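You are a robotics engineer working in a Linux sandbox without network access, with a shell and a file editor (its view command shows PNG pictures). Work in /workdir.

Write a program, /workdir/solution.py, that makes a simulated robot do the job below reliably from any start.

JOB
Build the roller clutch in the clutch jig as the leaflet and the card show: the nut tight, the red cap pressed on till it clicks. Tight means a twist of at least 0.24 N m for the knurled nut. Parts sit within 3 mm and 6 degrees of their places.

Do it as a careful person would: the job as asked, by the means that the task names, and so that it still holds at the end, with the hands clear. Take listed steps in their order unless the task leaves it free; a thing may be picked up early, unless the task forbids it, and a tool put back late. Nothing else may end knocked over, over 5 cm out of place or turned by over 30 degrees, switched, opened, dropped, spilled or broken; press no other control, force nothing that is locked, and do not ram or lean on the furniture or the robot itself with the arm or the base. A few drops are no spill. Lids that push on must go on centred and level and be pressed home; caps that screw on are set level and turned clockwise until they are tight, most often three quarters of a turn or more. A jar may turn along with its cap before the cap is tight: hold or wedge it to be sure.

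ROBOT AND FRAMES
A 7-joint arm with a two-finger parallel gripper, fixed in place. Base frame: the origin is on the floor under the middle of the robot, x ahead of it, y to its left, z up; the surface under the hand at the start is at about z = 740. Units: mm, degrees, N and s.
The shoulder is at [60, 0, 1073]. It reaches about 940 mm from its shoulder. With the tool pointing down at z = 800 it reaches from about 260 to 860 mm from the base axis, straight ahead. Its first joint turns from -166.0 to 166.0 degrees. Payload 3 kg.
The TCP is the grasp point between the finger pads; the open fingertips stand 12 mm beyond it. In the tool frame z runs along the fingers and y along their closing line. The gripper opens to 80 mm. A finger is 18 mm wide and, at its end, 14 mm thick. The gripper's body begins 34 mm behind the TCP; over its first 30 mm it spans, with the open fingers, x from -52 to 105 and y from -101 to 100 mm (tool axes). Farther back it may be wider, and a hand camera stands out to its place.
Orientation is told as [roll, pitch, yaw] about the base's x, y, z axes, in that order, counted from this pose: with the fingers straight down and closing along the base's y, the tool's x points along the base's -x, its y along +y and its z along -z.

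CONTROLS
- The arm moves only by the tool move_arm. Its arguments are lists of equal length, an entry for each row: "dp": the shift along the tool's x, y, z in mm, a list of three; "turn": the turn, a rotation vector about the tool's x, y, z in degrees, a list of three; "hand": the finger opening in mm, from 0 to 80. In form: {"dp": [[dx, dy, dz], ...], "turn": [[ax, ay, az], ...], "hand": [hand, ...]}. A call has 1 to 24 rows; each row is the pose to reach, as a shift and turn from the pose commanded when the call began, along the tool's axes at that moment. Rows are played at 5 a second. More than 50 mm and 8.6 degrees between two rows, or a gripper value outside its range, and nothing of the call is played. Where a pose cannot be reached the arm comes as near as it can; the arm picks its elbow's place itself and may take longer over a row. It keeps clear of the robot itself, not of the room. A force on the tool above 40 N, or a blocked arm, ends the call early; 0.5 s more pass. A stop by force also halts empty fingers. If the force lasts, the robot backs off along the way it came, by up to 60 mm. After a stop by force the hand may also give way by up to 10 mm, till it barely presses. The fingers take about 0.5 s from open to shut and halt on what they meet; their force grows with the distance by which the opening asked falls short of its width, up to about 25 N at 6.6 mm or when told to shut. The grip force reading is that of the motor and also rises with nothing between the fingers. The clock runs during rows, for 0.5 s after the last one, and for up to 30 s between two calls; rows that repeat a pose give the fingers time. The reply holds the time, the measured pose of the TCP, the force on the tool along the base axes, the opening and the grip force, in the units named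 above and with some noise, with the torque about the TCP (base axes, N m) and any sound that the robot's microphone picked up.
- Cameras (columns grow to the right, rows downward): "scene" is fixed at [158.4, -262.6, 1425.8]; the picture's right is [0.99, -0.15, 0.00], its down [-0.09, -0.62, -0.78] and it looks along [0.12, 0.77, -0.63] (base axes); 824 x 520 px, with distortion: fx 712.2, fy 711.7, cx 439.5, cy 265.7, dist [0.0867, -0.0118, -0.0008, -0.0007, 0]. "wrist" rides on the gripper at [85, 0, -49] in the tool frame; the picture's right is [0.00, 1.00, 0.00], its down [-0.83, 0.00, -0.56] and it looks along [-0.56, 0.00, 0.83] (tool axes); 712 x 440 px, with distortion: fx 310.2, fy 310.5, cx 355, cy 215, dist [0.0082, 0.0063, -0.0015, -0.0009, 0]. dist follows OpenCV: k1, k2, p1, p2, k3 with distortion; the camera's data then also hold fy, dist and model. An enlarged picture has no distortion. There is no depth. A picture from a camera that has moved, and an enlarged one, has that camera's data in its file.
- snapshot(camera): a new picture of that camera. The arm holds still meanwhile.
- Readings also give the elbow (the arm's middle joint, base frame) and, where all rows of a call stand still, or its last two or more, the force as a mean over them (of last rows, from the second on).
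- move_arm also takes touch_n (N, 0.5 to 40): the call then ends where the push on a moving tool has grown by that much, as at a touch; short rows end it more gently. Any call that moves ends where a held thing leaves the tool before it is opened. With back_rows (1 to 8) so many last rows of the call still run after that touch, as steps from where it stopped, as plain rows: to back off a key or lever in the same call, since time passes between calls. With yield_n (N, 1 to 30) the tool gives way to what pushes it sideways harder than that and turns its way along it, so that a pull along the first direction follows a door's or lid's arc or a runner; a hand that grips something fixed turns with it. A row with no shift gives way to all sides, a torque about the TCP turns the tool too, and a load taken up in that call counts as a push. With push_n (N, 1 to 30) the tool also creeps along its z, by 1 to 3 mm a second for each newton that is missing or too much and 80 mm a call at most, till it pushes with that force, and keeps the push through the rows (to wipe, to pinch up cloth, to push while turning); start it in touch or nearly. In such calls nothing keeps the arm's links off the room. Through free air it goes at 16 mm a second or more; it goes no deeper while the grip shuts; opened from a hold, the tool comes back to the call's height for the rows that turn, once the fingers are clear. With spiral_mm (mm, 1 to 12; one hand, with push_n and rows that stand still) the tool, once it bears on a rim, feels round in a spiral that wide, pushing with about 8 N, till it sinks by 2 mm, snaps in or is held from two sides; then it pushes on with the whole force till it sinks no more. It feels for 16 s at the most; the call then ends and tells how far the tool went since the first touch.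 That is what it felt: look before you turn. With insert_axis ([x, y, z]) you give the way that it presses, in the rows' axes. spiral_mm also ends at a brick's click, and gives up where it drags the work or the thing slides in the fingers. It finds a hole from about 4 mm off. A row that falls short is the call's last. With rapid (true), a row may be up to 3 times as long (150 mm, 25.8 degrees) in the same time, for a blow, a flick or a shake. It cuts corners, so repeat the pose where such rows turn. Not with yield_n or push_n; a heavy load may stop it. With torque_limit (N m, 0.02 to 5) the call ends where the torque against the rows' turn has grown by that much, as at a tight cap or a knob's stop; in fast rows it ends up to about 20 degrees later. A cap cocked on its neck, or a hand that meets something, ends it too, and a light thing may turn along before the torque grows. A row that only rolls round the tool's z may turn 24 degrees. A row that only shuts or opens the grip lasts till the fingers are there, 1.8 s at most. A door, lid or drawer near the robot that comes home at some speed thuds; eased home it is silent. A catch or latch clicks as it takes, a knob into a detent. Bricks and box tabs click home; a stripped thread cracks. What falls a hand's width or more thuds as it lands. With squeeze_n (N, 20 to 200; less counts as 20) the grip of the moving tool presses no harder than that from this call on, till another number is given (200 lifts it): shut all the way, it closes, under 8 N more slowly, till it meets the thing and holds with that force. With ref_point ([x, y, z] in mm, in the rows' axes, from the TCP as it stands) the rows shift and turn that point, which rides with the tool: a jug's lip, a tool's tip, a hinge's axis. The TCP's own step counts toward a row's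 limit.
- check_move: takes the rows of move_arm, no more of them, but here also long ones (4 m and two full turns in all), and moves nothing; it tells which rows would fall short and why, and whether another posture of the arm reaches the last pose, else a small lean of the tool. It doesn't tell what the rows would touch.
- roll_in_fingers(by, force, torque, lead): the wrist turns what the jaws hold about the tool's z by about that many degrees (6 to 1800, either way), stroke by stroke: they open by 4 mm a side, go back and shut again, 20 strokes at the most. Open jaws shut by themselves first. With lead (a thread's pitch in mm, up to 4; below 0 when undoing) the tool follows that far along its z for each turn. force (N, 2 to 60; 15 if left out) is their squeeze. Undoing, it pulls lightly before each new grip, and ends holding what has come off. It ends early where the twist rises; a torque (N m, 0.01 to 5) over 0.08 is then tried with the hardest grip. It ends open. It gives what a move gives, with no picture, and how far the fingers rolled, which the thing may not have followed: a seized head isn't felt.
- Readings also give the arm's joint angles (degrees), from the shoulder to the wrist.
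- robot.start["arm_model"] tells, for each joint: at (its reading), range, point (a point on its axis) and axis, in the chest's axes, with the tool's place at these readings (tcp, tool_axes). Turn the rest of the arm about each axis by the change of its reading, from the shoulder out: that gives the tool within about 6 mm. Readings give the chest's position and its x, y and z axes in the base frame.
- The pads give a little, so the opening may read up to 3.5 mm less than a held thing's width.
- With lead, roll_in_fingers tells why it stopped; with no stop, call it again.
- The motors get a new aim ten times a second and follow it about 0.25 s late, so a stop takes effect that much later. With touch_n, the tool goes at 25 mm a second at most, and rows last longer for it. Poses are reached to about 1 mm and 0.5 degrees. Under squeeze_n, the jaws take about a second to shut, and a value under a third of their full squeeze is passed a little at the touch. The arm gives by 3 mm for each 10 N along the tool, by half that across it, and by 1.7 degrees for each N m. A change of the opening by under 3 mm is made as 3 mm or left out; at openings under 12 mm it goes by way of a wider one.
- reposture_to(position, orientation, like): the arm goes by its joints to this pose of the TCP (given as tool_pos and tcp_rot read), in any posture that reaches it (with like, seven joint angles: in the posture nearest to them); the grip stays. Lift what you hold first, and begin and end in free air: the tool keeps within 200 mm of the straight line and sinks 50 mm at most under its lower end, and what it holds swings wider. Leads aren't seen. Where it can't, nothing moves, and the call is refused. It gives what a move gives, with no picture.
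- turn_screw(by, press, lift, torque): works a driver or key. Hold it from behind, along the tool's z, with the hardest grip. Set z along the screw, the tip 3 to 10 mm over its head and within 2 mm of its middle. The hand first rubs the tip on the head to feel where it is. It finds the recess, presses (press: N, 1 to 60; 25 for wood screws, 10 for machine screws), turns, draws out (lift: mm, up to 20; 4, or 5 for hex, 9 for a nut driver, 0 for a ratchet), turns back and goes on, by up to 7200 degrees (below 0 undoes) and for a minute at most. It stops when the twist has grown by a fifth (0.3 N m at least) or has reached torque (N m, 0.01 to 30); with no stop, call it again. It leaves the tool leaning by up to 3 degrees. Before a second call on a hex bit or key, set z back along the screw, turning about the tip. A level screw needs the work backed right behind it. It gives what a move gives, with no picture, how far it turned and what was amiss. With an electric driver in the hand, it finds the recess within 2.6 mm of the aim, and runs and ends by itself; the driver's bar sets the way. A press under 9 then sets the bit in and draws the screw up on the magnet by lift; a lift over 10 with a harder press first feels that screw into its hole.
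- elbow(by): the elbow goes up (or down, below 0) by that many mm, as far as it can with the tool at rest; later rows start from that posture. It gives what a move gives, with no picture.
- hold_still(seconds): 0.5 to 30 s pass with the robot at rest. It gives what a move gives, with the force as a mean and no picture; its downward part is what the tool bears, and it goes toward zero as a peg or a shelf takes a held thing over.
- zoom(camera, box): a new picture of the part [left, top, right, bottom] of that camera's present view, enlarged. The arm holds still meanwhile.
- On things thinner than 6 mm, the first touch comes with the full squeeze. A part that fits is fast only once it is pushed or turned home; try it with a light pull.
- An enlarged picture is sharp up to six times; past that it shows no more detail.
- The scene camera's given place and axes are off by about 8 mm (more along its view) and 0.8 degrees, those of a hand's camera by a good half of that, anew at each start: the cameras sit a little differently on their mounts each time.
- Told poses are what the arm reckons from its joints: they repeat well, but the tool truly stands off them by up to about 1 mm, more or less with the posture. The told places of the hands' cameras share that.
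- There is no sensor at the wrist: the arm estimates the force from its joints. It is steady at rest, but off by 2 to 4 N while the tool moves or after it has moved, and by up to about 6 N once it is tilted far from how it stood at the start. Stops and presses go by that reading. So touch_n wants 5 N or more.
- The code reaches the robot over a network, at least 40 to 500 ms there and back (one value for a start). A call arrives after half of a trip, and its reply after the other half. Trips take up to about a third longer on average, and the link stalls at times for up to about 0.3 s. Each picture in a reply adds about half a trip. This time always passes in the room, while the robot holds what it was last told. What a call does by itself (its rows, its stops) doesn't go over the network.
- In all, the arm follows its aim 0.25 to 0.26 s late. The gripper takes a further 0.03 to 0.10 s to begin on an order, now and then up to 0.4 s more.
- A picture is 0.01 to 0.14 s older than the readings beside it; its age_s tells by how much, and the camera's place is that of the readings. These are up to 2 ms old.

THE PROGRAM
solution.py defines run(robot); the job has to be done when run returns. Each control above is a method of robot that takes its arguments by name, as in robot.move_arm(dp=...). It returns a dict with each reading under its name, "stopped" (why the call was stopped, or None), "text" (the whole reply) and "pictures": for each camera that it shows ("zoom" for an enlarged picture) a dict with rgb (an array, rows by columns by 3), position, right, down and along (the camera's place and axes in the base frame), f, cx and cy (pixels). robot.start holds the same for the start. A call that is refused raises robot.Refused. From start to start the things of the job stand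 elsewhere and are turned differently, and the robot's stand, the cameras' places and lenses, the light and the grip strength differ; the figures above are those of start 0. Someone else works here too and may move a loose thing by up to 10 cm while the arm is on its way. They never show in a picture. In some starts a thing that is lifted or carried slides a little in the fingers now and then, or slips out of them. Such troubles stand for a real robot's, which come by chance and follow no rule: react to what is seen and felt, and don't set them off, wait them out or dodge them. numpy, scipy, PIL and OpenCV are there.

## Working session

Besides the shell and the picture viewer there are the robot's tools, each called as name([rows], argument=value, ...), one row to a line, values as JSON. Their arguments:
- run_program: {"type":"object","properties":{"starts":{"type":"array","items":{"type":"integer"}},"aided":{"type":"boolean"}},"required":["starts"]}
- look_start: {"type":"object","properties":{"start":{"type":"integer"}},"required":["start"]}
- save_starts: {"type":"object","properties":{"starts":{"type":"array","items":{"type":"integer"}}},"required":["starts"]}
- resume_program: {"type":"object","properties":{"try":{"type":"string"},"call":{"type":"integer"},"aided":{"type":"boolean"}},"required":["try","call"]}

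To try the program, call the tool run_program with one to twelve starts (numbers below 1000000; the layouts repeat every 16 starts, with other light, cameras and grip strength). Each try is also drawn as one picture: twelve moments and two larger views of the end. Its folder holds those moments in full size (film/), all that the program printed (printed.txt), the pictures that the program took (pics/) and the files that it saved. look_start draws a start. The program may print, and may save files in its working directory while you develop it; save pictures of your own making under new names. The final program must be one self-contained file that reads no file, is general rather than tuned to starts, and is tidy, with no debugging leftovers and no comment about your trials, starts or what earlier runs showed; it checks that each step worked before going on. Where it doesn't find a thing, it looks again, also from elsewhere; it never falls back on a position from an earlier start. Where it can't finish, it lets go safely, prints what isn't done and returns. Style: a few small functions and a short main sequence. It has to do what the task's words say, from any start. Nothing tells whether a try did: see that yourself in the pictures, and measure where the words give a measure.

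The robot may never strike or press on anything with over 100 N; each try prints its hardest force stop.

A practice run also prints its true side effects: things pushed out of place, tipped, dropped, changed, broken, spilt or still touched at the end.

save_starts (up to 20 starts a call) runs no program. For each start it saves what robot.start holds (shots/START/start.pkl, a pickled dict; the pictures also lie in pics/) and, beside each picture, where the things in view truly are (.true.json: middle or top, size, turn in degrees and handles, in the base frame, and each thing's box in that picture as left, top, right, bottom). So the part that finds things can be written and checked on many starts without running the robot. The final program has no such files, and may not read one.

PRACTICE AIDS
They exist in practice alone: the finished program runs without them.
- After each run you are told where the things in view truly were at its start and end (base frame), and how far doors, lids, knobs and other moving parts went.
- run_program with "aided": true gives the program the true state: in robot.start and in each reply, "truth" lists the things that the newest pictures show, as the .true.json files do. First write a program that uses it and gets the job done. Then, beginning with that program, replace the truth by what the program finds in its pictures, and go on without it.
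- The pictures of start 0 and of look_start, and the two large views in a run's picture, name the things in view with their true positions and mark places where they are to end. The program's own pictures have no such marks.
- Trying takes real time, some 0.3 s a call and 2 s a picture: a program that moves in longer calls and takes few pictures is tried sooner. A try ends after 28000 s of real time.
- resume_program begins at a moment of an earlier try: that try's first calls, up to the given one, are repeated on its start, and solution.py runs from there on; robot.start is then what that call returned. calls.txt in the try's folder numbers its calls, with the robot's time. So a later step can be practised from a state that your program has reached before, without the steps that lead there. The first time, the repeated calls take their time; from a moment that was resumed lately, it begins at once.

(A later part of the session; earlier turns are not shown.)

View /workdir/pics/b.png

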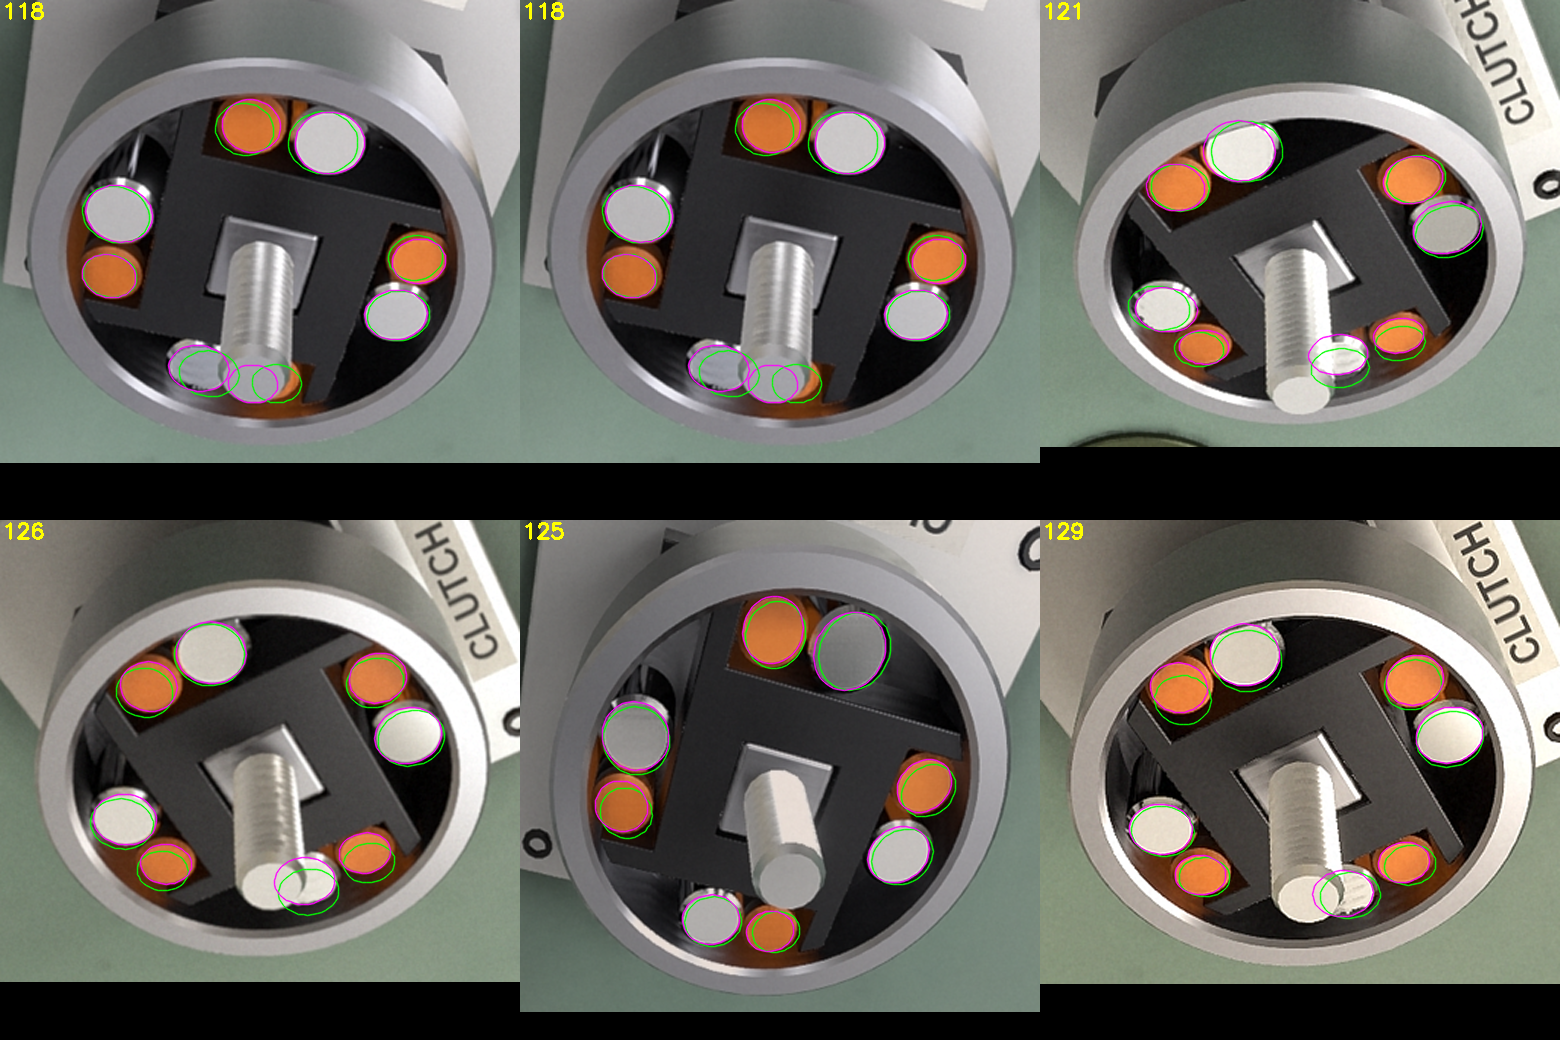

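```bash
cd /workdir; for s in $(seq 118 129); do echo "$s calls $(wc -l < runs/070_start$s/calls.txt) wrist pics: $(ls runs/070_start$s/pics | grep wrist.png | sed 's/_wrist.png//' | tr '\n' ' ')"; done; awk '{$1="";$2="";$3="";print}' runs/070_start125/calls.txt | sort | uniq -c; sed -n 520,1000p solution.py
```

```text
118 calls 443 wrist pics: 000 005 031 057 060 067 157 197 229 
119 calls 385 wrist pics: 000 005 007 032 054 056 059 134 
120 calls 411 wrist pics: 000 005 029 049 051 054 131 187 
121 calls 396 wrist pics: 000 005 031 053 055 058 109 
122 calls 490 wrist pics: 000 005 029 051 056 060 117 147 219 405 451 
123 calls 369 wrist pics: 000 005 029 050 052 056 088 
124 calls 410 wrist pics: 000 005 029 050 052 055 090 187 
125 calls 379 wrist pics: 000 005 029 049 054 057 089 
126 calls 374 wrist pics: 000 005 030 052 055 058 325 
127 calls 356 wrist pics: 000 005 029 051 053 057 
128 calls 374 wrist pics: 000 005 029 049 052 056 088 
129 calls 374 wrist pics: 000 005 029 051 053 057 066 
     37    check_move
    219    move_arm
      1    reposture_to
      7    roll_in_fingers
      6    snapshot
    109    zoom
    merit = np.mean([merits(picture, part, moves, blur) for picture in pictures], 0)
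    return Part(part.kind, shifted(part.frame, moves[merit.argmax()]), merit.max())


def colour_at(pictures, part, points):
    """The typical colour that the pictures show at these points of the part."""
    points = carried(part.frame, points)[None]
    return np.median(np.vstack([sample(picture.smooth, picture.project(points))[0] for picture in pictures]), 0)


def colour_fits(pictures, part):
    """Whether the part has its colour. The cap's ends have much the same edges, but the open one is dark inside."""
    red, _, blue = colour_at(pictures, part, [UP * part.kind.height / 2])
    if part.kind is CAP and not 45 < part.tilt < 135:
        (inside, _, _), (red, _, blue) = (
            colour_at(pictures, part, rings((radius, CAP.height * (part.tilt < 90)))[:, :3]) for radius in (3, 8))
        if (inside < 0.75 * red) != (part.tilt > 90):
            return False
    return part.kind.warmth[0] <= (red - blue) / (red + blue + 1) <= part.kind.warmth[1]


def fallen(pictures, kinds, point, span, heights, known, possible):
    """The best fit for a part that lies anyhow near the point, among the known parts."""
    pictures, blur = [picture.without(known) for picture in pictures], 0.6 + 0.06 * kinds[0].extent
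    guesses = [guess for kind in kinds for guess in likely_poses(pictures[0], kind, point, span, heights, blur)]
    guesses = [triangulated(pictures, guess, blur) for guess in likeliest_first(guesses)[:250]]
    guesses = [guess for guess in guesses if possible(guess, 3 * blur) and colour_fits(pictures, guess)]

    def polished(guess):
        spans = (*[1.5 * blur] * 3, 12, 12, 15 * guess.kind.square)
        part, = fitted(pictures, [search(pictures, guess, spans, known)], spans, known)
        return replace(part, score=np.mean([match(picture, part, known, 0.35) for picture in pictures]))

    fits = [polished(guess) for guess in distinct(likeliest_first(guesses), 16)]
    if fits and kinds[0] is CAP:
        on_end = Part(CAP, pose(clearest(fits).point() - UP * CAP.height / 2))
        fits += [polished(on_end), polished(on_end.turned((180, 0, 0)))]
    return next((part for part in likeliest_first(fits) if possible(part, 2.5) and colour_fits(pictures, part)), None)

# ---------------------------------------------------------------- the arm

def way(start, target):
    """The shift and the rotation vector that lead from one pose to another, along the first's axes."""
    step = np.linalg.inv(start) @ target
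    return np.r_[step[:3, 3], Rotation.from_matrix(step[:3, :3]).as_rotvec(degrees=True)]


def twist_of(frame):
    """The tool's heading from the arm's plane, counted within the range of the last joint."""
    return wrapped(yaw_of(frame) - bearing(frame[:3, 3]) - 45) + 45


def overreach(frame):
    """How far the wrist lies outside the distances from the shoulder at which the arm is at ease."""
    wrist = carried(frame, (0, 0, -210)) - SHOULDER
    out = np.hypot(*wrist[:2])
    return max(0, np.hypot(out - 88, wrist[2]) - 675) + 0.2 * max(0, 320 - out)


def strain(frame):
    """A cost for a pose near the ends of the arm's reach or of its last joint."""
    twist = twist_of(frame)
    return overreach(frame) + 3 * max(0, abs(twist - 45) - 140) + 0.02 * abs(twist)


def swing(start, end, count=8):
    """Poses on the straight line between two, turning the way that the last joint allows."""
    turn = twist_of(end) - twist_of(start) + wrapped(bearing(end[:3, 3]) - bearing(start[:3, 3]))
    lean = way(start, pose(yaw=-turn) @ end)[3:]
    path = [pose(yaw=turn * k) @ nudged(start, np.r_[0, 0, 0, lean * k]) for k in np.linspace(0, 1, count + 1)]
    for frame, position in zip(path, np.linspace(start[:3, 3], end[:3, 3], count + 1)):
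        frame[:3, 3] = position
    return path[1:]


class Arm:
    """The robot, moved by absolute poses, with the latest readings and its hand camera.

    frame is the measured pose of the tool. aim is the commanded one, from which rows count; the
    tool lands within a millimetre of it, so each landing in free air refines what is known of it.
    held is the part in the fingers, with its pose in the tool's frame and its width between them.
    """

    def __init__(self, robot):
        self.robot, self.mount, self.heard = robot, np.zeros(6), []
        self.held, self.width = None, 0.0
        self.take(robot.start)
        self.aim, self.landings, self.hand = self.frame, 1, min(80.0, self.opening)
        self.lens = robot.start["pictures"]["wrist"]
        self.camera = np.linalg.inv(self.frame) @ self.picture(self.lens).told

    def take(self, reply):
        self.reply = reply
        self.frame = tool_pose(reply["tool_pos"], *reply["tcp_rot"][::-1])
        self.opening = reply["opening"]
        if reply.get("heard"):
            self.heard.append(str(reply["heard"]))
        return reply["stopped"] or ("out of reach" if "out of reach" in reply["text"] else None)

    def call(self, control, **arguments):
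        """A control that picks its own way."""
        stopped = self.take(getattr(self.robot, control)(**arguments))
        self.aim, self.landings = self.frame, 0
        return stopped

    def move(self, *targets, hand=None, step=45.0, rest=0, **options):
        """Goes through the poses in rows of at most step mm. Returns why it stopped, or None."""
        self.hand = self.hand if hand is None else float(np.clip(hand, 0, 80))
        path = [self.aim]
        for target in targets:
            start, change = path[-1], way(path[-1], target)
            count = int(max(np.linalg.norm(change[:3]) / step, np.linalg.norm(change[3:]) / 8)) + 1
            path += [nudged(start, change * (k + 1) / count) for k in range(count)]
        path += [path[-1]] * rest
        for first in range(0, len(path) - 1, 20):
            stopped = self.play(path[first:first + 21], options)
            if stopped:
                return stopped
        return None

    def play(self, path, options):
        rows = np.array([way(path[0], frame) for frame in path[1:]])
        stopped = self.take(self.robot.move_arm(dp=rows[:, :3].tolist(), turn=rows[:, 3:].tolist(),
                                                hand=[self.hand] * len(rows), **options))
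        self.aim = path[-1]
        if stopped:
            line = [nudged(a, way(a, b) * k) for a, b in zip(path, path[1:]) for k in np.linspace(0, 1, 12)]
            self.aim = min(line, key=lambda frame: np.linalg.norm(way(frame, self.frame)))
        error = way(self.aim, self.frame)
        if np.linalg.norm(error[:3]) > 1.5 or np.linalg.norm(error[3:]) > 1:
            self.aim, self.landings = self.frame, 1
        elif not options and np.linalg.norm(rows[-1]) > 3:
            self.landings = min(self.landings + 1, 12)
            self.aim = nudged(self.aim, error / self.landings)
        if self.held and (self.opening < 0.4 * self.width or "left the tool" in (stopped or "")):
            name, self.held = self.held.kind.name, None
            raise Dropped(f"the {name} slipped out of the fingers")
        return stopped

    def rise(self, height, **options):
        """Goes straight up to this height; where the arm cannot, it draws in and rises over everything."""
        if height > self.aim[2, 3] + 1 and self.move(raised(self.aim, height), **options):
            place = self.aim[:3, 3]
            self.move(tool_pose(overhead(bearing(place), apart(place, SHOULDER))[:3, 3], yaw_of(self.aim)))

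    def hop(self, goal, **options):
        """Goes up, across and down to the goal."""
        self.rise(goal[2, 3], **options)
        return self.move(*swing(self.aim, raised(goal, self.aim[2, 3])), goal, rest=1, **options)

    def reaches(self, goal):
        path = swing(raised(self.aim, goal[2, 3]), raised(goal, self.aim[2, 3])) + [goal]
        rows = np.array([way(self.aim, frame) for frame in path])
        return "would fall short" not in self.robot.check_move(
            dp=rows[:, :3].tolist(), turn=rows[:, 3:].tolist(), hand=[self.hand] * len(rows))

    def reposture(self, goal, usual=True):
        """Goes by the joints to the goal; if usual, with the elbow over the shoulder. Returns whether it could."""
        angles = Rotation.from_matrix(goal[:3, :3] * (-1, 1, -1)).as_euler("xyz", degrees=True)
        posture = {"like": [float(bearing(goal[:3, 3])), 0, 0, 110, 0, 100, 0]} if usual else {}
        try:
            self.call("reposture_to", position=goal[:3, 3].tolist(), orientation=angles.tolist(), **posture)
        except self.robot.Refused:
            return False
        return True

    def unfold(self):
        """Takes up the usual posture. Where the robot's own post bars the way, the hand goes round behind it."""
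        heading = bearing(self.aim[:3, 3])
        goal = overhead(np.clip(heading, -90, 90), 560)
        self.rise(CEILING)
        for behind in heading + np.copysign(np.arange(30, 180, 30), heading):
            if self.reposture(goal) or (self.reposture(overhead(0, 560)) and self.reposture(goal)):
                return
            self.reposture(tool_pose(overhead(behind, 0)[:3, 3], behind), usual=False)

    def retreat(self):
        """Draws in, high over the bench, with the elbow over the shoulder."""
        self.hop(shifted(overhead(bearing(self.aim[:3, 3]), 0), UP * 40))
        self.reposture(self.frame)

    def unwind(self):
        """Retreats if the elbow has wandered aside or the arm is at the end of its reach."""
        if abs(self.reply["joint angles"][2]) > 45 or overreach(self.aim) > 20:
            self.retreat()

    def grip(self, opening, **options):
        return self.move(hand=opening, rest=2, **options)

    def release(self, gap):
        """Opens the fingers by this much and forgets the held part."""
        self.held = None
        self.grip(self.width + gap)

    def picture(self, shot):
        return Picture(shot, self.mount, Fingers(self.frame, self.opening))

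    def snapshot(self):
        return self.picture(self.robot.snapshot(camera="wrist")["pictures"]["wrist"])

    def enlarged(self, box):
        return self.picture(self.robot.zoom(camera="wrist", box=[int(v) for v in box])["pictures"]["zoom"])

    def close_up(self, point, radius):
        """An enlarged picture of what lies within radius of the point."""
        view = self.picture(self.lens)
        view.told = self.frame @ self.camera
        view.remount(self.mount)
        half = view.size / 2 * np.clip(2 * radius * view.scale(point) / view.size[1], 1 / 6, 0.95)
        middle = np.clip(view.project(point), half, view.size - half)
        return self.enlarged([*(middle - half), *(middle + half)])

# ---------------------------------------------------------------- the bench seen from above

class Plan:
    """A square grid laid on the bench around a point."""
    CELL, COUNT = 2.0, 700

    def __init__(self, middle):
        self.corner = middle - np.array([1, 1, 0]) * self.CELL * self.COUNT / 2
        self.points = self.point(np.moveaxis(np.mgrid[:self.COUNT, :self.COUNT], 0, -1))
        self.tint = self.light = None

    def point(self, cell):
        return self.corner + self.CELL * np.concatenate([cell, 0 * cell[..., :1]], -1)

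    def cell(self, points):
        return (points[..., :2] - self.corner[:2]) / self.CELL

    def read(self, grid, points):
        i, j = np.moveaxis(np.clip(self.cell(points).round().astype(int), 0, self.COUNT - 1), -1, 0)
        return grid[i, j]

    def hull(self, points):
        mask = np.zeros((self.COUNT, self.COUNT), np.uint8)
        corners = cv2.convexHull(self.cell(points)[:, ::-1].round().astype(np.int32))
        return cv2.fillConvexPoly(mask, corners, 1) > 0

    def depth(self, mask):
        """For each cell of the mask, its distance from the mask's border."""
        return ndimage.distance_transform_edt(mask) * self.CELL

    def bare(self, picture):
        """Where the picture shows the bench, in light or in shade. Its colour is taken from the first picture."""
        logs = np.log(sample(picture.smooth, picture.project(self.points)) + 3)
        tint, shown = logs[..., [0, 2]] - logs[..., [1]], picture.shows(self.points)
        if self.tint is None:
            green = shown & (tint[..., 0] < np.percentile(tint[shown][:, 0], 30)) & (logs[..., 1] > 3.5)
            self.tint, self.light = np.median(tint[green], 0), np.median(logs[green][:, 1])
        alike = np.linalg.norm((tint - self.tint) * (1, 0.8), axis=-1) < 0.115
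        return shown & alike & (logs[..., 1] > self.light - 1.1)

    def hidden(self, picture, parts, margin=4.0):
        """The cells that these parts hide from the camera."""
        mask = np.zeros((self.COUNT, self.COUNT), bool)
        for part in parts:
            rays = part.outline() - picture.eye
            ground = picture.eye + rays * (self.corner[2] - picture.eye[2]) / rays[:, 2:]
            mask |= self.hull(np.vstack([ground, part.outline()]))
        return self.depth(~mask) <= margin if parts else mask

    def clearance(self, free):
        """For each cell, its distance from the ground that taller things may stand on (below 0 on it).

        That is all ground not seen to be free, but for thin strips and what lies toward the robot.
        """
        seen = self.points[self.depth(free) > 20]
        free = free | (self.hull(np.vstack([seen, SHOULDER + rings((250, 0))[:, :3]])) & ~self.hull(seen))
        blocked = self.depth(self.depth(~free) <= 22) <= 22
        return self.depth(~blocked) - self.depth(blocked)

    def spots(self, picture, bare, known):
        """Middle and inner radius of each patch on the bench that no known part accounts for."""
        bare = bare | self.hidden(picture, known)
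        labels, _ = ndimage.label(bare)
        bare &= np.bincount(labels.ravel())[labels] * self.CELL ** 2 > 80 ** 2
        depth = ndimage.gaussian_filter(self.depth(~bare), 0.7)
        peaks = np.argwhere((depth == ndimage.maximum_filter(depth, 7)) & (depth > 3.3) & (depth < 75))
        found = []
        for cell in sorted(peaks, key=lambda cell: -depth[tuple(cell)]):
            point, radius = self.point(cell), depth[tuple(cell)]
            around = point + rings((1.45 * radius + 8, 0))[:, :3]
            if self.read(bare, around).mean() > 0.5 and all(np.linalg.norm(point - p) > r + 2 for p, r in found):
                found.append((point, radius))
        return found


# ---------------------------------------------------------------- finding the jig

def facing(point, distance, yaw, pitch=0.0):
    """The tool's pose with the point this far ahead of the TCP."""
    return tool_pose(point, yaw, pitch) @ pose((0, 0, -distance))


def overhead(heading, reach):
    """A pose over everything on the bench, from which the hand camera looks nearly straight down."""
    place = carried(pose(SHOULDER, heading), (np.clip(reach, 440, 645), 0, CEILING - SHOULDER[2]))
    return tool_pose(place, heading, 24)


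def rough_jig(picture, frame, span, turn):
    """The jig within this span and turn of the pose, as a camera whose mount is not yet known shows it."""
    return clearest(measure(picture, Part(JIG, shifted(frame, UP * height)), (span, span, 0, 0, 0, turn))
                    for height in (-10, 0, 10))


def calibrate(arm, jig):
    """Finds the true mount of the hand camera from several views of the jig. Returns the jig."""
    ahead, views = bearing(jig.point()), []
    for turn, pitch, distance, aside in ((0, 0, 220, 100), (0, 25, 130, 0), (-90, 0, 90, 0),
                                         (90, 25, 130, 0), (90, 0, 90, 0), (0, 0, 90, 0)):
        arm.hop(facing(jig.point(1), distance, ahead + turn, pitch) @ pose((0, aside, 0)))
        picture = arm.close_up(jig.point(), 80)
        seen = measure(picture, rough_jig(picture, jig.frame, 16, 4), (5, 5, 8, 0, 0, 0), slack=(5, 5, 8, 1, 1, 2))
        if seen.score > 0.4:
            views.append((picture, seen))
    if len(views) < 5:
        return None
    system = np.vstack([np.c_[np.eye(3), -picture.frame[:3, :3]] for picture, _ in views] + [0.2 * np.eye(6)[3:]])
    places = np.concatenate([seen.frame[:3, 3] for _, seen in views] + [np.zeros(3)])
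    place, shift = np.split(np.linalg.lstsq(system, places, rcond=None)[0], 2)
    start, mount = pose(place, yaw_of(views[-1][1].frame)), arm.mount + np.r_[shift, 0, 0, 0]
    edges = [visible_edges(picture, seen) for picture, seen in views]

    def scene(x):
        for picture, _ in views:
            picture.remount(mount + x[6:])
        return [(picture, nudged(start, x), e) for (picture, _), e in zip(views, edges)]

    x = refine(scene, np.array([5, 5, 5, 0, 0, 2, 5, 5, 5, 1, 1, 1]), (8, 6, 4, 3, 2, 2))
    scene(x)
    jig = Part(JIG, nudged(start, x))
    if np.median([match(picture, jig) for picture, _ in views]) < 0.45:
        return None
    arm.mount = mount + x[6:]
    return jig


def find_jig(arm):
    """Looks over the bench from one place after another. Returns the jig, or None."""
    ahead = bearing(arm.frame[:3, 3])
    for reach, turn in itertools.product((560, 660, 460), (0, -35, 35, -70, 70)):
        arm.hop(overhead(np.clip(ahead + turn, -150, 150), reach), hand=80)
        picture, plan = arm.snapshot(), Plan(arm.frame[:3, 3] * (1, 1, 0) + UP * TABLE)
        for point, radius in plan.spots(picture, plan.bare(picture), []):
            if radius > 45:
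                seen = rough_jig(arm.close_up(point, 105), pose(point), 18, 45)
                if seen.score > 0.4 and (jig := calibrate(arm, seen)):
                    return jig
                if seen.score > 0.4:
                    break
    return None


# ---------------------------------------------------------------- room for the hand

def patch(xs, ys, z):
    """Points at most 7 mm apart on a rectangle across the tool's z."""
    return np.array(list(itertools.product(*[np.linspace(a, b, int(abs(b - a) / 7) + 2) for a, b in (xs, ys)], [z])))


def hand_points(opening):
    """The underside of the hand: fingers, body, connector, camera and wrist."""
    fingers = [patch((-9, 9), (side * opening / 2, side * (opening / 2 + thickness)), z)
               for side in (1, -1) for z, thickness in ((FINGERTIP, 14), (-4, 14), (-18, 24))]
    return np.vstack([*fingers, patch((-21, 21), (-101, 101), -34), patch((72, 112), (-15, 15), -34),
                      *[patch((-52, -28), (-17, 17), z) for z in (-38, -52, -66)], patch((-30, 30), (-86, -86), -130),
                      rings((55, -100), (55, -200), (60, -300))[::8, :3]])


class Bench:
    """What is known of the bench: the jig, the parts built in, the loose ones and the free ground.

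    tried holds poses of the tool that are better not taken a second time.
    """

    def __init__(self, arm, jig):
        self.arm, self.stack, self.loose, self.tried = arm, [jig], [], []
        self.table, self.plan = jig.frame[2, 3], Plan(jig.frame[:3, 3])
        self.free = np.zeros((Plan.COUNT, Plan.COUNT), bool)
        self.elbow_room = None

    def others(self, part=None):
        return [other for other in self.stack + self.loose if other is not part]

    def built(self, kind):
        return [part for part in self.stack if part.kind.name == kind.name]

    def handedness(self):
        return next((star.kind.hand for star in self.built(STARS[0])), 1)

    def missing(self, kind):
        return (sum(k.name == kind.name for k in SEQUENCE)
                > sum(part.kind.name == kind.name for part in self.others()))

    def survey(self):
        middle = self.stack[0].point()
        for turn, farther in ((0, -110), (-26, -30), (0, 110), (26, -30)):
            for point, radius in self.scan(overhead(bearing(middle) + turn, apart(middle, SHOULDER) + farther), middle):
                self.identify(point, radius)

    def scan(self, viewpoint, near):
        """Looks down on the bench and drops the parts that have gone. Then yields, the nearest first,
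        each spot that no known part accounts for."""
        self.arm.hop(viewpoint, hand=80)
        picture = self.arm.snapshot()
        bare = self.plan.bare(picture)
        self.loose = [part for part in self.loose if bare[self.plan.hidden(picture, [part], 0)].mean() < 0.9]
        spots = self.plan.spots(picture, bare, self.others())
        for point, radius in sorted(spots, key=lambda spot: apart(spot[0], near)):
            if any(map(self.missing, KINDS)) and not self.plan.read(self.plan.hidden(picture, self.others()), point):
                yield point, radius
        self.free |= bare | self.plan.hidden(picture, self.others(), 8)
        self.elbow_room = self.plan.clearance(self.free)

    def identify(self, point, radius, sought=None):
        """Looks from where the hand is for an upright part at this spot. Returns whether it has noted one.

        A part that is being sought may have fallen askew, so it is left for a closer look.
        """
        kinds = [kind for kind in KINDS if 0.6 * kind.radius - 2 < radius < 1.3 * kind.radius + 5]
        if not kinds:
            return False
        picture = self.arm.close_up(point, max(kind.extent for kind in kinds) + 18)
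        slant = (picture.eye - point) * (1, 1, 0) / (picture.eye - point)[2]
        part = clearest(measure(picture, Part(kind, pose(point + 0.6 * min(kind.height, 20) * slant)),
                                (10, 10, 0, 0, 0, 45 * kind.square), self.others()) for kind in kinds)
        if part.score > 0.45 and part.kind.name != sought and self.possible(part, 2.5) and colour_fits([picture], part):
            self.loose.append(part)
        return part in self.loose

    def look_round(self, name, point, span, heights=(0,)):
        """Looks from three sides for a part within span of the point, at these heights over it.
        Far from the robot, the hand leans outward."""
        kinds, pictures = [kind for kind in KINDS if kind.name == name], []
        options = np.array(list(itertools.product(range(-180, 180, 30), (0, 15, 30))))
        self.arm.unwind()
        for turn, pitch, distance in ((0, 24, 170), (-90, 0, 115), (90, 0, 115)):
            frames = [pose(point, bearing(point), -lean) @ facing((0, 0, 0), distance, turn + aside, pitch)
                      for aside, lean in options]
            self.travel(frames[self.easiest(frames, np.abs(options) @ (0.15, 0.3), hand_points(80))], hand=80)
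            pictures.append(self.arm.close_up(point, span + kinds[0].extent + 0.8 * max(heights)))
        return fallen(pictures, kinds, point, span, heights, self.others(), self.possible)

    def locate(self, kind, point, span):
        """The best fit for a part that may lie anyhow, and on anything, within span of the point."""
        heaps = [part.point(1)[2] - self.table for part in self.others() if apart(part.point(), point) < span + 10]
        heights = np.arange(0, max(heaps, default=0) + 15, 28)
        point = point * (1, 1, 0) + UP * (self.table + min(kind.radius, kind.height / 2) + heights.mean())
        part = self.look_round(kind.name, point, span, heights - heights.mean())
        if part and 0.18 < part.score < 0.6 and span > 2 * kind.extent:
            part = self.look_round(kind.name, part.point(), 8)
        if not part:
            return None
        if part.tilt < 5:
            part.frame = pose(part.point() - UP * kind.height / 2, yaw_of(part.frame))
        height = (part.point(0)[2] if part.standing else part.outline()[:, 2].min()) - self.table
        return replace(part, frame=shifted(part.frame, -UP * height * (height < 2)))

    def possible(self, part, tolerance):
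        """Whether a part can lie so, with the bench and the known parts where they are."""
        points = part.outline()
        return (points[:, 2].min() > self.table - tolerance
                and all(other.distance(points).min() > -tolerance for other in self.stack)
                and all(np.linalg.norm(other.point() - part.point()) > 8 for other in self.loose))

    def arrivals(self, kind, viewpoint, near):
        """Scans the bench and notes the upright parts. Yields the spots on what was free ground before,
        where a part of this kind may have fallen."""
        for point, radius in self.scan(viewpoint, near):
            fresh = self.plan.read(self.plan.depth(self.free), point) > 3 + radius / 2
            if not self.identify(point, radius, kind.name if fresh else None) and fresh and radius < kind.extent + 8:
                yield point

    def find(self, kind, near):
        """A loose part of this kind. If one is missing, it looks again: first near, then all over."""
        middle = self.stack[0].point()
        views = [overhead(bearing(near), apart(near, SHOULDER))]
        views += [overhead(bearing(middle) + turn, reach) for reach in (560, 440) for turn in (0, -25, 25, -45)]
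        for viewpoint in views:
            if not self.missing(kind):
```

```bash
cd /workdir; sed -n 1000,1435p solution.py
```

```text
            if not self.missing(kind):
                break
            places, fits = [(point, 10 + 0.7 * kind.extent) for point in self.arrivals(kind, viewpoint, near)], []
            for point, span in places[:3] + [(near, 55), (middle, 65)] * (viewpoint is views[0]):
                if self.missing(kind) and all(part.score < 0.45 for part in fits):
                    with contextlib.suppress(OutOfReach):
                        fits += filter(None, [self.locate(kind, point, span)])
            if fits and clearest(fits).score > 0.27:
                self.loose.append(clearest(fits))
                break
        for part in self.loose[::-1]:
            if part.kind.name == kind.name:
                return part
        raise Unfinished(f"the {kind.name} was not found")

    def open_ground(self):
        """A few places within easy reach that have most room around them."""
        points = self.plan.points[::15, ::15].reshape(-1, 3)
        room = np.min([self.plan.read(self.plan.depth(self.free), points),
                       *[apart(points, part.point()) - part.kind.radius for part in self.others()]], 0)
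        handy = carried(pose(SHOULDER, bearing(self.stack[0].point())), (450, 0, 0))
        return points[np.argsort(0.08 * apart(points, handy) - np.minimum(room, 70))[:12:2]]

    def room(self, frames, points):
        """For each pose, how far its points keep from the bench and the parts, from the foot of whatever else
        stands on the bench, and from the faces of such things if they lean back like the leaflet."""
        frames = np.array(frames)
        points = points @ frames[:, :3, :3].transpose(0, 2, 1) + frames[:, None, :3, 3]
        height, corners = points[..., 2] - self.table, (points.min((0, 1)), points.max((0, 1)))
        gap = np.minimum(4 * height - 2, 50)
        for part in self.others():
            if np.linalg.norm(np.clip(part.point(), *corners) - part.point()) < part.kind.extent + 20:
                gap = np.minimum(gap, part.distance(points))
        wall = np.maximum(self.plan.read(self.elbow_room, points), height - STAND)
        return gap.min(1), wall.min(1), (wall + 0.4 * height).min(1)

    def screened(self, part, eyes):
        """For each place of the camera, the share of the part's edges that other parts hide from it."""
        lines = np.linspace(part.outline()[::len(part.kind.edges) // 16], eyes[:, None], 20)
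        return np.any([other.covers(lines) for other in self.others(part)], (0, 1)).mean(-1)

    def easiest(self, frames, costs, points):
        """The index of the reachable pose that leaves the hand most room, with its cost counted in."""
        gap, wall, face = self.room(frames, points)
        costs = (costs + np.array([strain(frame) for frame in frames]) + np.maximum(10 - gap, 0)
                 + 15 * np.maximum(4 - gap, 0) + 0.2 * np.maximum(25 - wall, 0) + 2 * np.maximum(12 - face, 0))
        for before in self.tried:
            costs += [100 * (np.linalg.norm(way(before, frame)) < 10) for frame in frames]
        order = [index for index in np.argsort(costs) if gap[index] > 0 and face[index] > -5]
        for count in (15, 60):
            for index in order[:count]:
                if self.arm.reaches(frames[index]):
                    return index
            self.arm.retreat()
        raise OutOfReach("a place is out of reach")

    def route(self, goal, points):
        """The lowest way to the goal on which these points of the hand keep clear."""
        for height in [*np.arange(max(self.arm.aim[2, 3], goal[2, 3]), CEILING, 15), CEILING]:
            start, end = raised(self.arm.aim, height), raised(goal, height)
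            for turn_first in (None, True, False):
                middle = swing(start, end, 2)[0]
                if turn_first is not None:
                    middle[:3, :3] = (end if turn_first else start)[:3, :3]
                path = [start, *swing(start, middle, 12), *swing(middle, end, 12)]
                gap, wall, _ = self.room(path, points)
                if height >= CEILING or (gap.min() > 15 and wall.min() > min(20, wall[0], wall[-1]) - 4):
                    return [*path[::3], goal]

    def travel(self, goal, hand=None):
        """Takes the hand and what it holds to the goal; if it does not get there, by a higher way."""
        arm, points = self.arm, hand_points(self.arm.hand if hand is None else hand)
        if arm.held:
            points = np.vstack([points, carried(arm.held.frame, arm.held.kind.edges[::4, :3])])
        for _ in range(2):
            arm.move(*self.route(goal, points), hand=hand, step=25 if arm.held else 45, rest=1)
            if np.abs(way(arm.frame, goal)).max() < 3:
                return
            arm.rise(CEILING)
        raise OutOfReach("the way is blocked")


# ---------------------------------------------------------------- picking a part

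def toppled(part):
    return part.kind.neck and 45 < part.tilt < 135


def standing_holds(part):
    """Ways to grip a part from its top: the tool's pose, the width between the fingers and a cost."""
    kind = part.kind
    frame = part.turned((180, 0, 0)).frame if part.frame[2, 2] < 0 and (kind.reversible or kind.neck) else part.frame
    leans = LEANS + (-24,) * int(part.tilt > 90)
    for yaw, lean, side in itertools.product(range(0, 360, 90 if kind.square else 15), leans,
                                             (1, -1) if kind.aside else (1,)):
        height = kind.tips + 3 + 9 * abs(np.sin(np.radians(lean)))
        tool = frame @ tool_pose(UP * height, yaw, lean) @ pose((0, side * kind.aside, 3 - FINGERTIP))
        yield tool, kind.width, 0.4 * abs(lean) + 2 * (lean != 0) + 60 * abs(tool[2, 1]) + 2 * lean * (part.tilt > 90)


def lying_holds(part):
    """Ways to grip a toppled part: best leaning toward its top so as to stand it up, or else just to move it."""
    kind, (height, width), floor = part.kind, part.kind.neck, part.outline()[:, 2].min()
    for axis in [part.frame[:3, 2], -part.frame[:3, 2]][:1 + kind.reversible]:
        neck, heading = part.point() + (height - kind.height / 2) * axis, np.degrees(np.arctan2(-axis[1], -axis[0]))
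        grips = [(neck, turn, 0, width) for turn in (0, 180, 25, -25, 155, -155)]
        if kind is not SHAFT:
            grips += [(part.point(), turn, aside, kind.height) for turn in (90, -90) for aside in (0, 6, -6)]
        for (point, turn, aside, across), pitch in itertools.product(grips, (-22, -16, -8, 0, 8, 16, 32, 44)):
            tip = carried(pose(point, heading + turn), (aside, 0, -4))
            tip[2] = max(tip[2], floor + 1.2 + 9 * abs(np.sin(np.radians(pitch))))
            tool = tool_pose(tip, heading + turn, pitch) @ pose((0, 0, -FINGERTIP))
            moving = 70 + 0.3 * abs(pitch) + abs(aside) + 20 * bool(turn % 90)
            if part.distance(carried(tool, hand_points(across + 12))).min() > 0.5:
                yield tool, across, 3 * (22 + pitch) if turn == 0 and pitch < -8 else moving


def best_hold(bench, part):
    """The grip with most room and a clear view: the tool's pose in the part's frame, and the width."""
    tools, widths, costs = zip(*(lying_holds(part) if toppled(part) else standing_holds(part)))
    eyes = (np.array(tools) @ bench.arm.camera)[:, :3, 3] + UP * HOVER
    costs = np.array(costs) + 40 * bench.screened(part, eyes) * part.standing
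    index = bench.easiest(tools, costs, np.array([hand_points(width + 12) for width in widths]))
    return np.linalg.inv(part.frame) @ tools[index], widths[index]


def sight(bench, part, span):
    """Measures a standing part anew. Returns the picture, or None if the part is not there."""
    picture = bench.arm.close_up(part.point(), part.kind.extent + span)
    spans = (span, span, 0, 0, 0, span * part.kind.square)
    seen = clearest(measure(picture, replace(part, kind=kind), spans, bench.others())
                    for kind in KINDS if kind.name == part.kind.name)
    if seen.score < 0.4:
        return None
    part.kind, part.frame = seen.kind, seen.frame
    return picture


def approach(bench, part, hold, width):
    """Brings the open fingers over the part, measuring it on the way. Returns whether it is there."""
    bench.travel(shifted(part.frame @ hold, UP * 75), hand=80)
    if part.standing and not (far := sight(bench, part, 8)):
        return False
    bench.arm.move(shifted(part.frame @ hold, UP * HOVER), hand=width + 12, rest=1)
    if part.standing:
        if not (near := sight(bench, part, 3)):
            bench.tried.append(part.frame @ hold)
            return False
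        part.frame = fitted([far, near], [part], (2, 2, 0.5, 0, 0, 2 * part.kind.square), bench.others())[0].frame
    return True


def take(bench, part):
    """Grips a loose part. Returns whether it is in the fingers."""
    arm, (hold, width) = bench.arm, best_hold(bench, part)
    if not approach(bench, part, hold, width):
        return False
    goal = part.frame @ hold
    if arm.move(goal, step=6, touch_n=8) and arm.frame[2, 3] > goal[2, 3] + 2:
        bench.tried.append(goal)
        return False
    arm.grip(0, squeeze_n=part.kind.squeeze)
    if not width - 4 < arm.opening < width + 2:
        arm.grip(width + 12)
        return False
    held = np.linalg.inv(hold) @ pose(yaw=yaw_of(hold) if part.standing else 0)
    held[[0, 2], 3] = (np.linalg.inv(arm.frame) @ part.frame)[[0, 2], 3]
    arm.held, arm.width = Part(part.kind, held), width
    return True


def stances(held, points):
    """The tool's poses, at each pitch that clears the ground, with the held part resting at the origin.

    A part that is still top down is held a little higher, so that the hand can lean far enough to lay it over.
    """
    for pitch in sorted(range(-24, 91, 2), key=abs):
        part = Part(held.kind, tool_pose((0, 0, 0), 0, pitch) @ held.frame)
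        height = 7 * (92 < part.tilt < 120) - part.outline()[:, 2].min()
        tool = tool_pose(UP * height - part.point() * (1, 1, 0), 0, pitch)
        if carried(tool, points)[:, 2].min() > 0.6 or pitch == 0:
            yield tool, Part(held.kind, tool @ held.frame)


def set_down(bench):
    """Stands the held part on open ground, or else lays it where it can be stood up next. Returns where."""
    arm, points = bench.arm, hand_points(bench.arm.width + 12)
    tool, part = min(stances(arm.held, points),
                     key=lambda stance: round(min(3 * stance[1].tilt, 80 + abs(90 - stance[1].tilt))))
    grip = next(lying_holds(part))[0] if toppled(part) else tool
    spots = [pose(place, bearing(place) + turn) for place in bench.open_ground() for turn in range(-180, 180, 30)]
    both = np.vstack([points, carried(np.linalg.inv(tool) @ grip, points)])
    frames = [shifted(spot @ tool, UP * 3) for spot in spots]
    index = bench.easiest(frames, [strain(spot @ grip) for spot in spots], both)
    bench.tried.append(frames[index])
    goal = shifted(spots[index] @ tool, -UP)
    bench.travel(shifted(goal, UP * 21))
    for force in (6, 8, 8):                     # a leaning tool may feel a touch in free air
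        if arm.frame[2, 3] > goal[2, 3] + 2:
            arm.move(goal, step=2, touch_n=force)
    arm.release(12)
    arm.move(shifted(arm.aim, UP * 75), step=15)
    return spots[index][:3, 3]


# ---------------------------------------------------------------- building a part in

def places_of(bench, kind):
    """The free places where a part of this kind belongs."""
    host = bench.stack[0] if kind is SHAFT else bench.built(STARS[0] if kind in BAYS else SHAFT)[0]
    frame = host.frame @ pose((0, 0, kind.seat - host.kind.seat))
    if kind not in BAYS:
        return [frame]
    x, y = BAYS[kind]
    bays = [frame @ pose(yaw=90 * k) @ pose((x, y * bench.handedness(), 0)) for k in range(4)]
    return [bay for bay in bays if all(apart(bay[:3, 3], part.point()) > 10 for part in bench.built(kind))]


def in_place(bench, part):
    """The part at the height of its seat if it has come to stand in its place, or else None."""
    for place in places_of(bench, part.kind):
        off, turn = part.frame[:3, 3] - place[:3, 3], wrapped(yaw_of(place) - yaw_of(part.frame), 90)
        if part.standing and max(np.hypot(*off[:2]), abs(off[2])) < 3 and abs(turn) * part.kind.square < 5:
            return replace(part, frame=shifted(part.frame, -UP * off[2]))
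    return None


def review(bench, picture, hiding=()):
    """Shifts the jig and all in it to where this picture shows them."""
    for part, seen in zip(bench.stack, fitted([picture], bench.stack, (1, 1, 1, 0, 0, 0.2), [*bench.loose, *hiding])):
        part.frame = seen.frame


def clear_height(bench, frame, kind):
    """How far over this pose the fingers have room to let go of a part."""
    gaps = bench.room([shifted(frame, UP * height) for height in range(20)], hand_points(kind.width + 6))[0]
    return np.argmax(np.append(gaps > 0.6, True))


def best_attitude(bench, held):
    """The held part's attitude in its place that lets the hand come lowest and leaves it most room.

    A spring that lands askew rebounds the other way, so it leans away from the tooth, which then catches it.
    """
    lean = pose(roll=SPRING_LEAN * bench.handedness() * (held.kind is SPRING))
    turns = [lean @ pose(yaw=turn) for turn in range(0, 360, 90 if held.kind.square else 15)]
    frames = [places_of(bench, held.kind)[0] @ turn @ np.linalg.inv(held.frame) for turn in turns]
    drops = np.array([clear_height(bench, frame, held.kind) for frame in frames])
    frames = [shifted(frame, UP * (drop + 10)) for frame, drop in zip(frames, drops)]
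    return turns[bench.easiest(frames, 5.0 * drops, hand_points(held.kind.width + 6))]


def check_hold(arm):
    """Looks whether the held part has slid in the fingers, and allows for it."""
    part = Part(arm.held.kind, arm.frame @ arm.held.frame)
    picture = arm.close_up(part.point(), part.kind.extent + 8)
    seen = measure(picture, part, (0, 0, 7, 0, 0, 0), slack=(0.3, 0.3, 2, 2, 1, 0))
    if seen.score > 0.4 and np.abs(way(part.frame, seen.frame)[2]) > 1.5:
        arm.held.frame = np.linalg.inv(arm.frame) @ shifted(part.frame, UP * (seen.point() - part.point()))


def lower(arm, goal, heading):
    """Goes down by touch. From a rim it lifts and tries again a little aside, first along this heading.
    Returns whether it got down."""
    arm.move(goal, step=5, touch_n=7)
    around = [(1, angle) for angle in range(60, 360, 60) if angle % 180] + [(2, angle) for angle in range(30, 360, 30)]
    for radius, angle in [(1, 0), (1, 180), (2, 0), *around]:
        if arm.frame[2, 3] < goal[2, 3] + 3:
            return True
        aside, lifted = shifted(goal, carried(pose(yaw=heading + angle), (radius, 0, 0))), arm.frame[2, 3] + 2.5
        arm.move(raised(arm.aim, lifted), raised(aside, lifted), rest=1)
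        arm.move(aside, step=2.5, touch_n=10)
    return arm.frame[2, 3] < goal[2, 3] + 3


def set_in(bench):
    """Carries the held part to its place and lets go there. Returns it as it should then sit,
    or None, with the part still held, if it does not go in."""
    arm, held, kind = bench.arm, bench.arm.held, bench.arm.held.kind
    attitude, place = best_attitude(bench, held), places_of(bench, kind)[0]
    entry = max(part.point(1)[2] for part in bench.stack if kind not in BAYS or part.kind is not SHAFT) - place[2, 3]

    def tool_at(height):
        return places_of(bench, kind)[0] @ pose(UP * height) @ attitude @ np.linalg.inv(held.frame)

    bench.travel(tool_at(entry + 16))
    review(bench, arm.close_up(bench.stack[0].point(1), 85), [Part(kind, arm.frame @ held.frame)])
    check_hold(arm)
    drop = clear_height(bench, tool_at(0), kind)
    arm.move(tool_at(entry + 5), rest=1)
    if lower(arm, tool_at(drop or -0.7), yaw_of(place)):
        arm.release(6)
    arm.move(raised(arm.aim, tool_at(entry + 85)[2, 3]), step=25)
    return None if arm.held else Part(kind, places_of(bench, kind)[0] @ pose(yaw=yaw_of(attitude)))


def inspect(bench, new):
    """Measures everything in the jig anew, and adds the new part if it sits in its place."""
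    arm = bench.arm
    arm.grip(80)
    picture = arm.close_up(bench.stack[0].point(1.5), 68)
    review(bench, picture, [new])
    bench.stack.append(new)
    for part in bench.stack[:0:-1]:
        span = 2.5 if part is new else 1
        seen = measure(picture, part, (span, span, 0, 0, 0, 4 * (part.kind in STARS)), bench.others(part),
                       slack=(1, 1, 0, 0, 0, 1.0 * part.kind.square))
        if seen.score > 0.35:
            part.frame = seen.frame
        part.score = seen.score
    if new.score <= 0.35:
        bench.stack.remove(new)
    return new in bench.stack


def bring(bench, part):
    """Takes a loose part to its place. Returns it as it should then sit, or None, and where it was left."""
    if seated := in_place(bench, part):
        return seated, seated.point()
    try:
        if not take(bench, part):
            return None, part.point()
        if part.standing and (seated := set_in(bench)):
            return seated, seated.point()
        return None, set_down(bench)
    except Dropped:
        return None, bench.arm.frame[:3, 3]


def build_in(bench, kind):
    """Finds a part of this kind and builds it in, starting over where it is moved, slips or jams."""
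    near = bench.stack[0].point()
    for _ in range(12):
        part = bench.find(kind, near)
        bench.arm.unwind()
        bench.loose.remove(part)
        seated, near = bring(bench, part)
        if seated and inspect(bench, seated):
            return
    raise Unfinished(f"the {kind.name} does not go in")


# ---------------------------------------------------------------- the nut and the cap

def over_axis(bench, height):
    """The upright tool pose on the shaft's axis with the fingertips this high over the bench."""
    point = carried(bench.built(SHAFT)[0].frame, UP * (height + FINGERTIP - SHAFT.seat))
    return tool_pose(point, bearing(point) + 90)


def run_nut_down(bench):
    arm, foot = bench.arm, NUT.seat
    for _ in range(12):
        arm.hop(over_axis(bench, foot + 2), hand=47)
        stopped = arm.call("roll_in_fingers", by=360, force=15, torque=0.3, lead=PITCH)
        foot = max(NUT_HOME, foot - PITCH * arm.reply.get("fingers rolled", 0) / 360)
        if stopped and foot < NUT_HOME + 2:
            return


def torque_nut(bench):
    """Turns the nut until the twist has twice risen to the limit. Returns whether it did."""
    arm, firm = bench.arm, 0
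    for _ in range(16):
        arm.hop(over_axis(bench, NUT_HOME + 1.5), hand=47)
        arm.grip(0)
        firm += "torque" in (arm.move(*[arm.aim @ pose(yaw=2 * k) for k in range(1, 21)], torque_limit=0.36) or "")
        arm.grip(47)
        if firm == 2:
            return True
    return False


def tighten_nut(bench):
    arm = bench.arm
    bench.travel(over_axis(bench, 125), hand=47)
    review(bench, arm.close_up(bench.stack[0].point(1), 85))
    run_nut_down(bench)
    firm = torque_nut(bench)
    arm.move(over_axis(bench, 115))
    nut = bench.stack.pop()
    if not (inspect(bench, replace(nut, frame=shifted(nut.frame, UP * (NUT_HOME - NUT.seat)))) and firm):
        raise Unfinished("the nut is not tight")


def press_cap(bench):
    arm = bench.arm
    bench.travel(over_axis(bench, 125), hand=0)
    for force in (15, 22, 30):
        arm.move(over_axis(bench, CAP.seat + CAP.height + 3), rest=1)
        arm.move(over_axis(bench, CAP.seat + CAP.height - 12), step=1.5, touch_n=force)
        if any("snap" in sound or "click" in sound for sound in arm.heard):
            return
    raise Unfinished("the cap did not click")


# ---------------------------------------------------------------- the job

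def assemble(bench):
    bench.survey()
    for kind in SEQUENCE:
        bench.arm.heard.clear()
        build_in(bench, kind)
        if kind is NUT:
            tighten_nut(bench)
    press_cap(bench)


def give_up(bench, reason):
    """Tells what is left to do, and puts down what is in the fingers: on open ground, or else where it is."""
    left = [kind.name for kind in SEQUENCE[len(bench.stack) - 1:]]
    print(f"Not done: {reason}." + f" Not built in: {', '.join(left)}." * bool(left))
    arm = bench.arm
    with contextlib.suppress(Unfinished):
        if arm.held:
            set_down(bench)
    with contextlib.suppress(Unfinished):
        if arm.held:
            arm.move(shifted(arm.aim, UP * (bench.table - arm.aim[2, 3])), step=4, touch_n=6)
            arm.release(12)


def run(robot):
    arm = Arm(robot)
    arm.unfold()
    jig = find_jig(arm)
    if not jig:
        print("Not done: the jig was not found, so nothing is built.")
        return
    bench = Bench(arm, jig)
    try:
        assemble(bench)
        print("The clutch is built: the nut is tight and the cap has clicked.")
    except (Unfinished, robot.Refused) as reason:
        give_up(bench, reason)
    arm.rise(bench.table + 220, step=25)
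```

```bash
cd /workdir; cat > dev/sheet.py <<'E'
"""python3 sheet.py out cols width run:first-last ..."""
import cv2,glob,sys,numpy as np
out,cols,w=sys.argv[1],int(sys.argv[2]),int(sys.argv[3]); ims=[]
for a in sys.argv[4:]:
    run,r=a.split(':'); lo,hi=map(int,r.split('-'))
    for f in sorted(glob.glob(f'/workdir/runs/{run}/pics/*.png')):
        n=int(f.split('/')[-1].split('_')[0])
        if lo<=n<=hi:
            im=cv2.imread(f); h=int(w*0.62); s=min(w/im.shape[1],h/im.shape[0]); im=cv2.resize(im,None,fx=s,fy=s,interpolation=cv2.INTER_AREA)[:h,:w]
            c=np.zeros((h,w,3),np.uint8); c[:im.shape[0],:im.shape[1]]=im; cv2.putText(c,f"{run.split('start')[-1]}:{n}",(2,14),0,.5,(0,255,255),1,cv2.LINE_AA); ims.append(c)
while len(ims)%cols: ims.append(np.zeros_like(ims[0]))
cv2.imwrite(out,np.vstack([np.hstack(ims[i:i+cols]) for i in range(0,len(ims),cols)]))
E
python3 dev/sheet.py pics/a.png 7 230 070_start118:135-258 070_start120:176-205 070_start124:176-205
python3 dev/sheet.py pics/b.png 7 230 070_start122:108-165 070_start122:208-232 070_start122:395-412 070_start122:440-470
sed -n 268,285p runs/070_start125/calls.txt | tr '\n' ';'
```

```text
268 443.0 s check_move;269 447.8 s move_arm;270 448.1 s zoom;271 449.8 s move_arm;272 450.1 s zoom;273 452.0 s move_arm;274 453.6 s move_arm;275 454.4 s check_move;276 454.8 s check_move;277 455.1 s check_move;278 460.1 s move_arm;279 462.9 s move_arm;280 463.3 s zoom;281 464.1 s zoom;282 465.6 s move_arm;283 467.4 s move_arm;284 468.9 s move_arm;285 470.3 s move_arm;
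```

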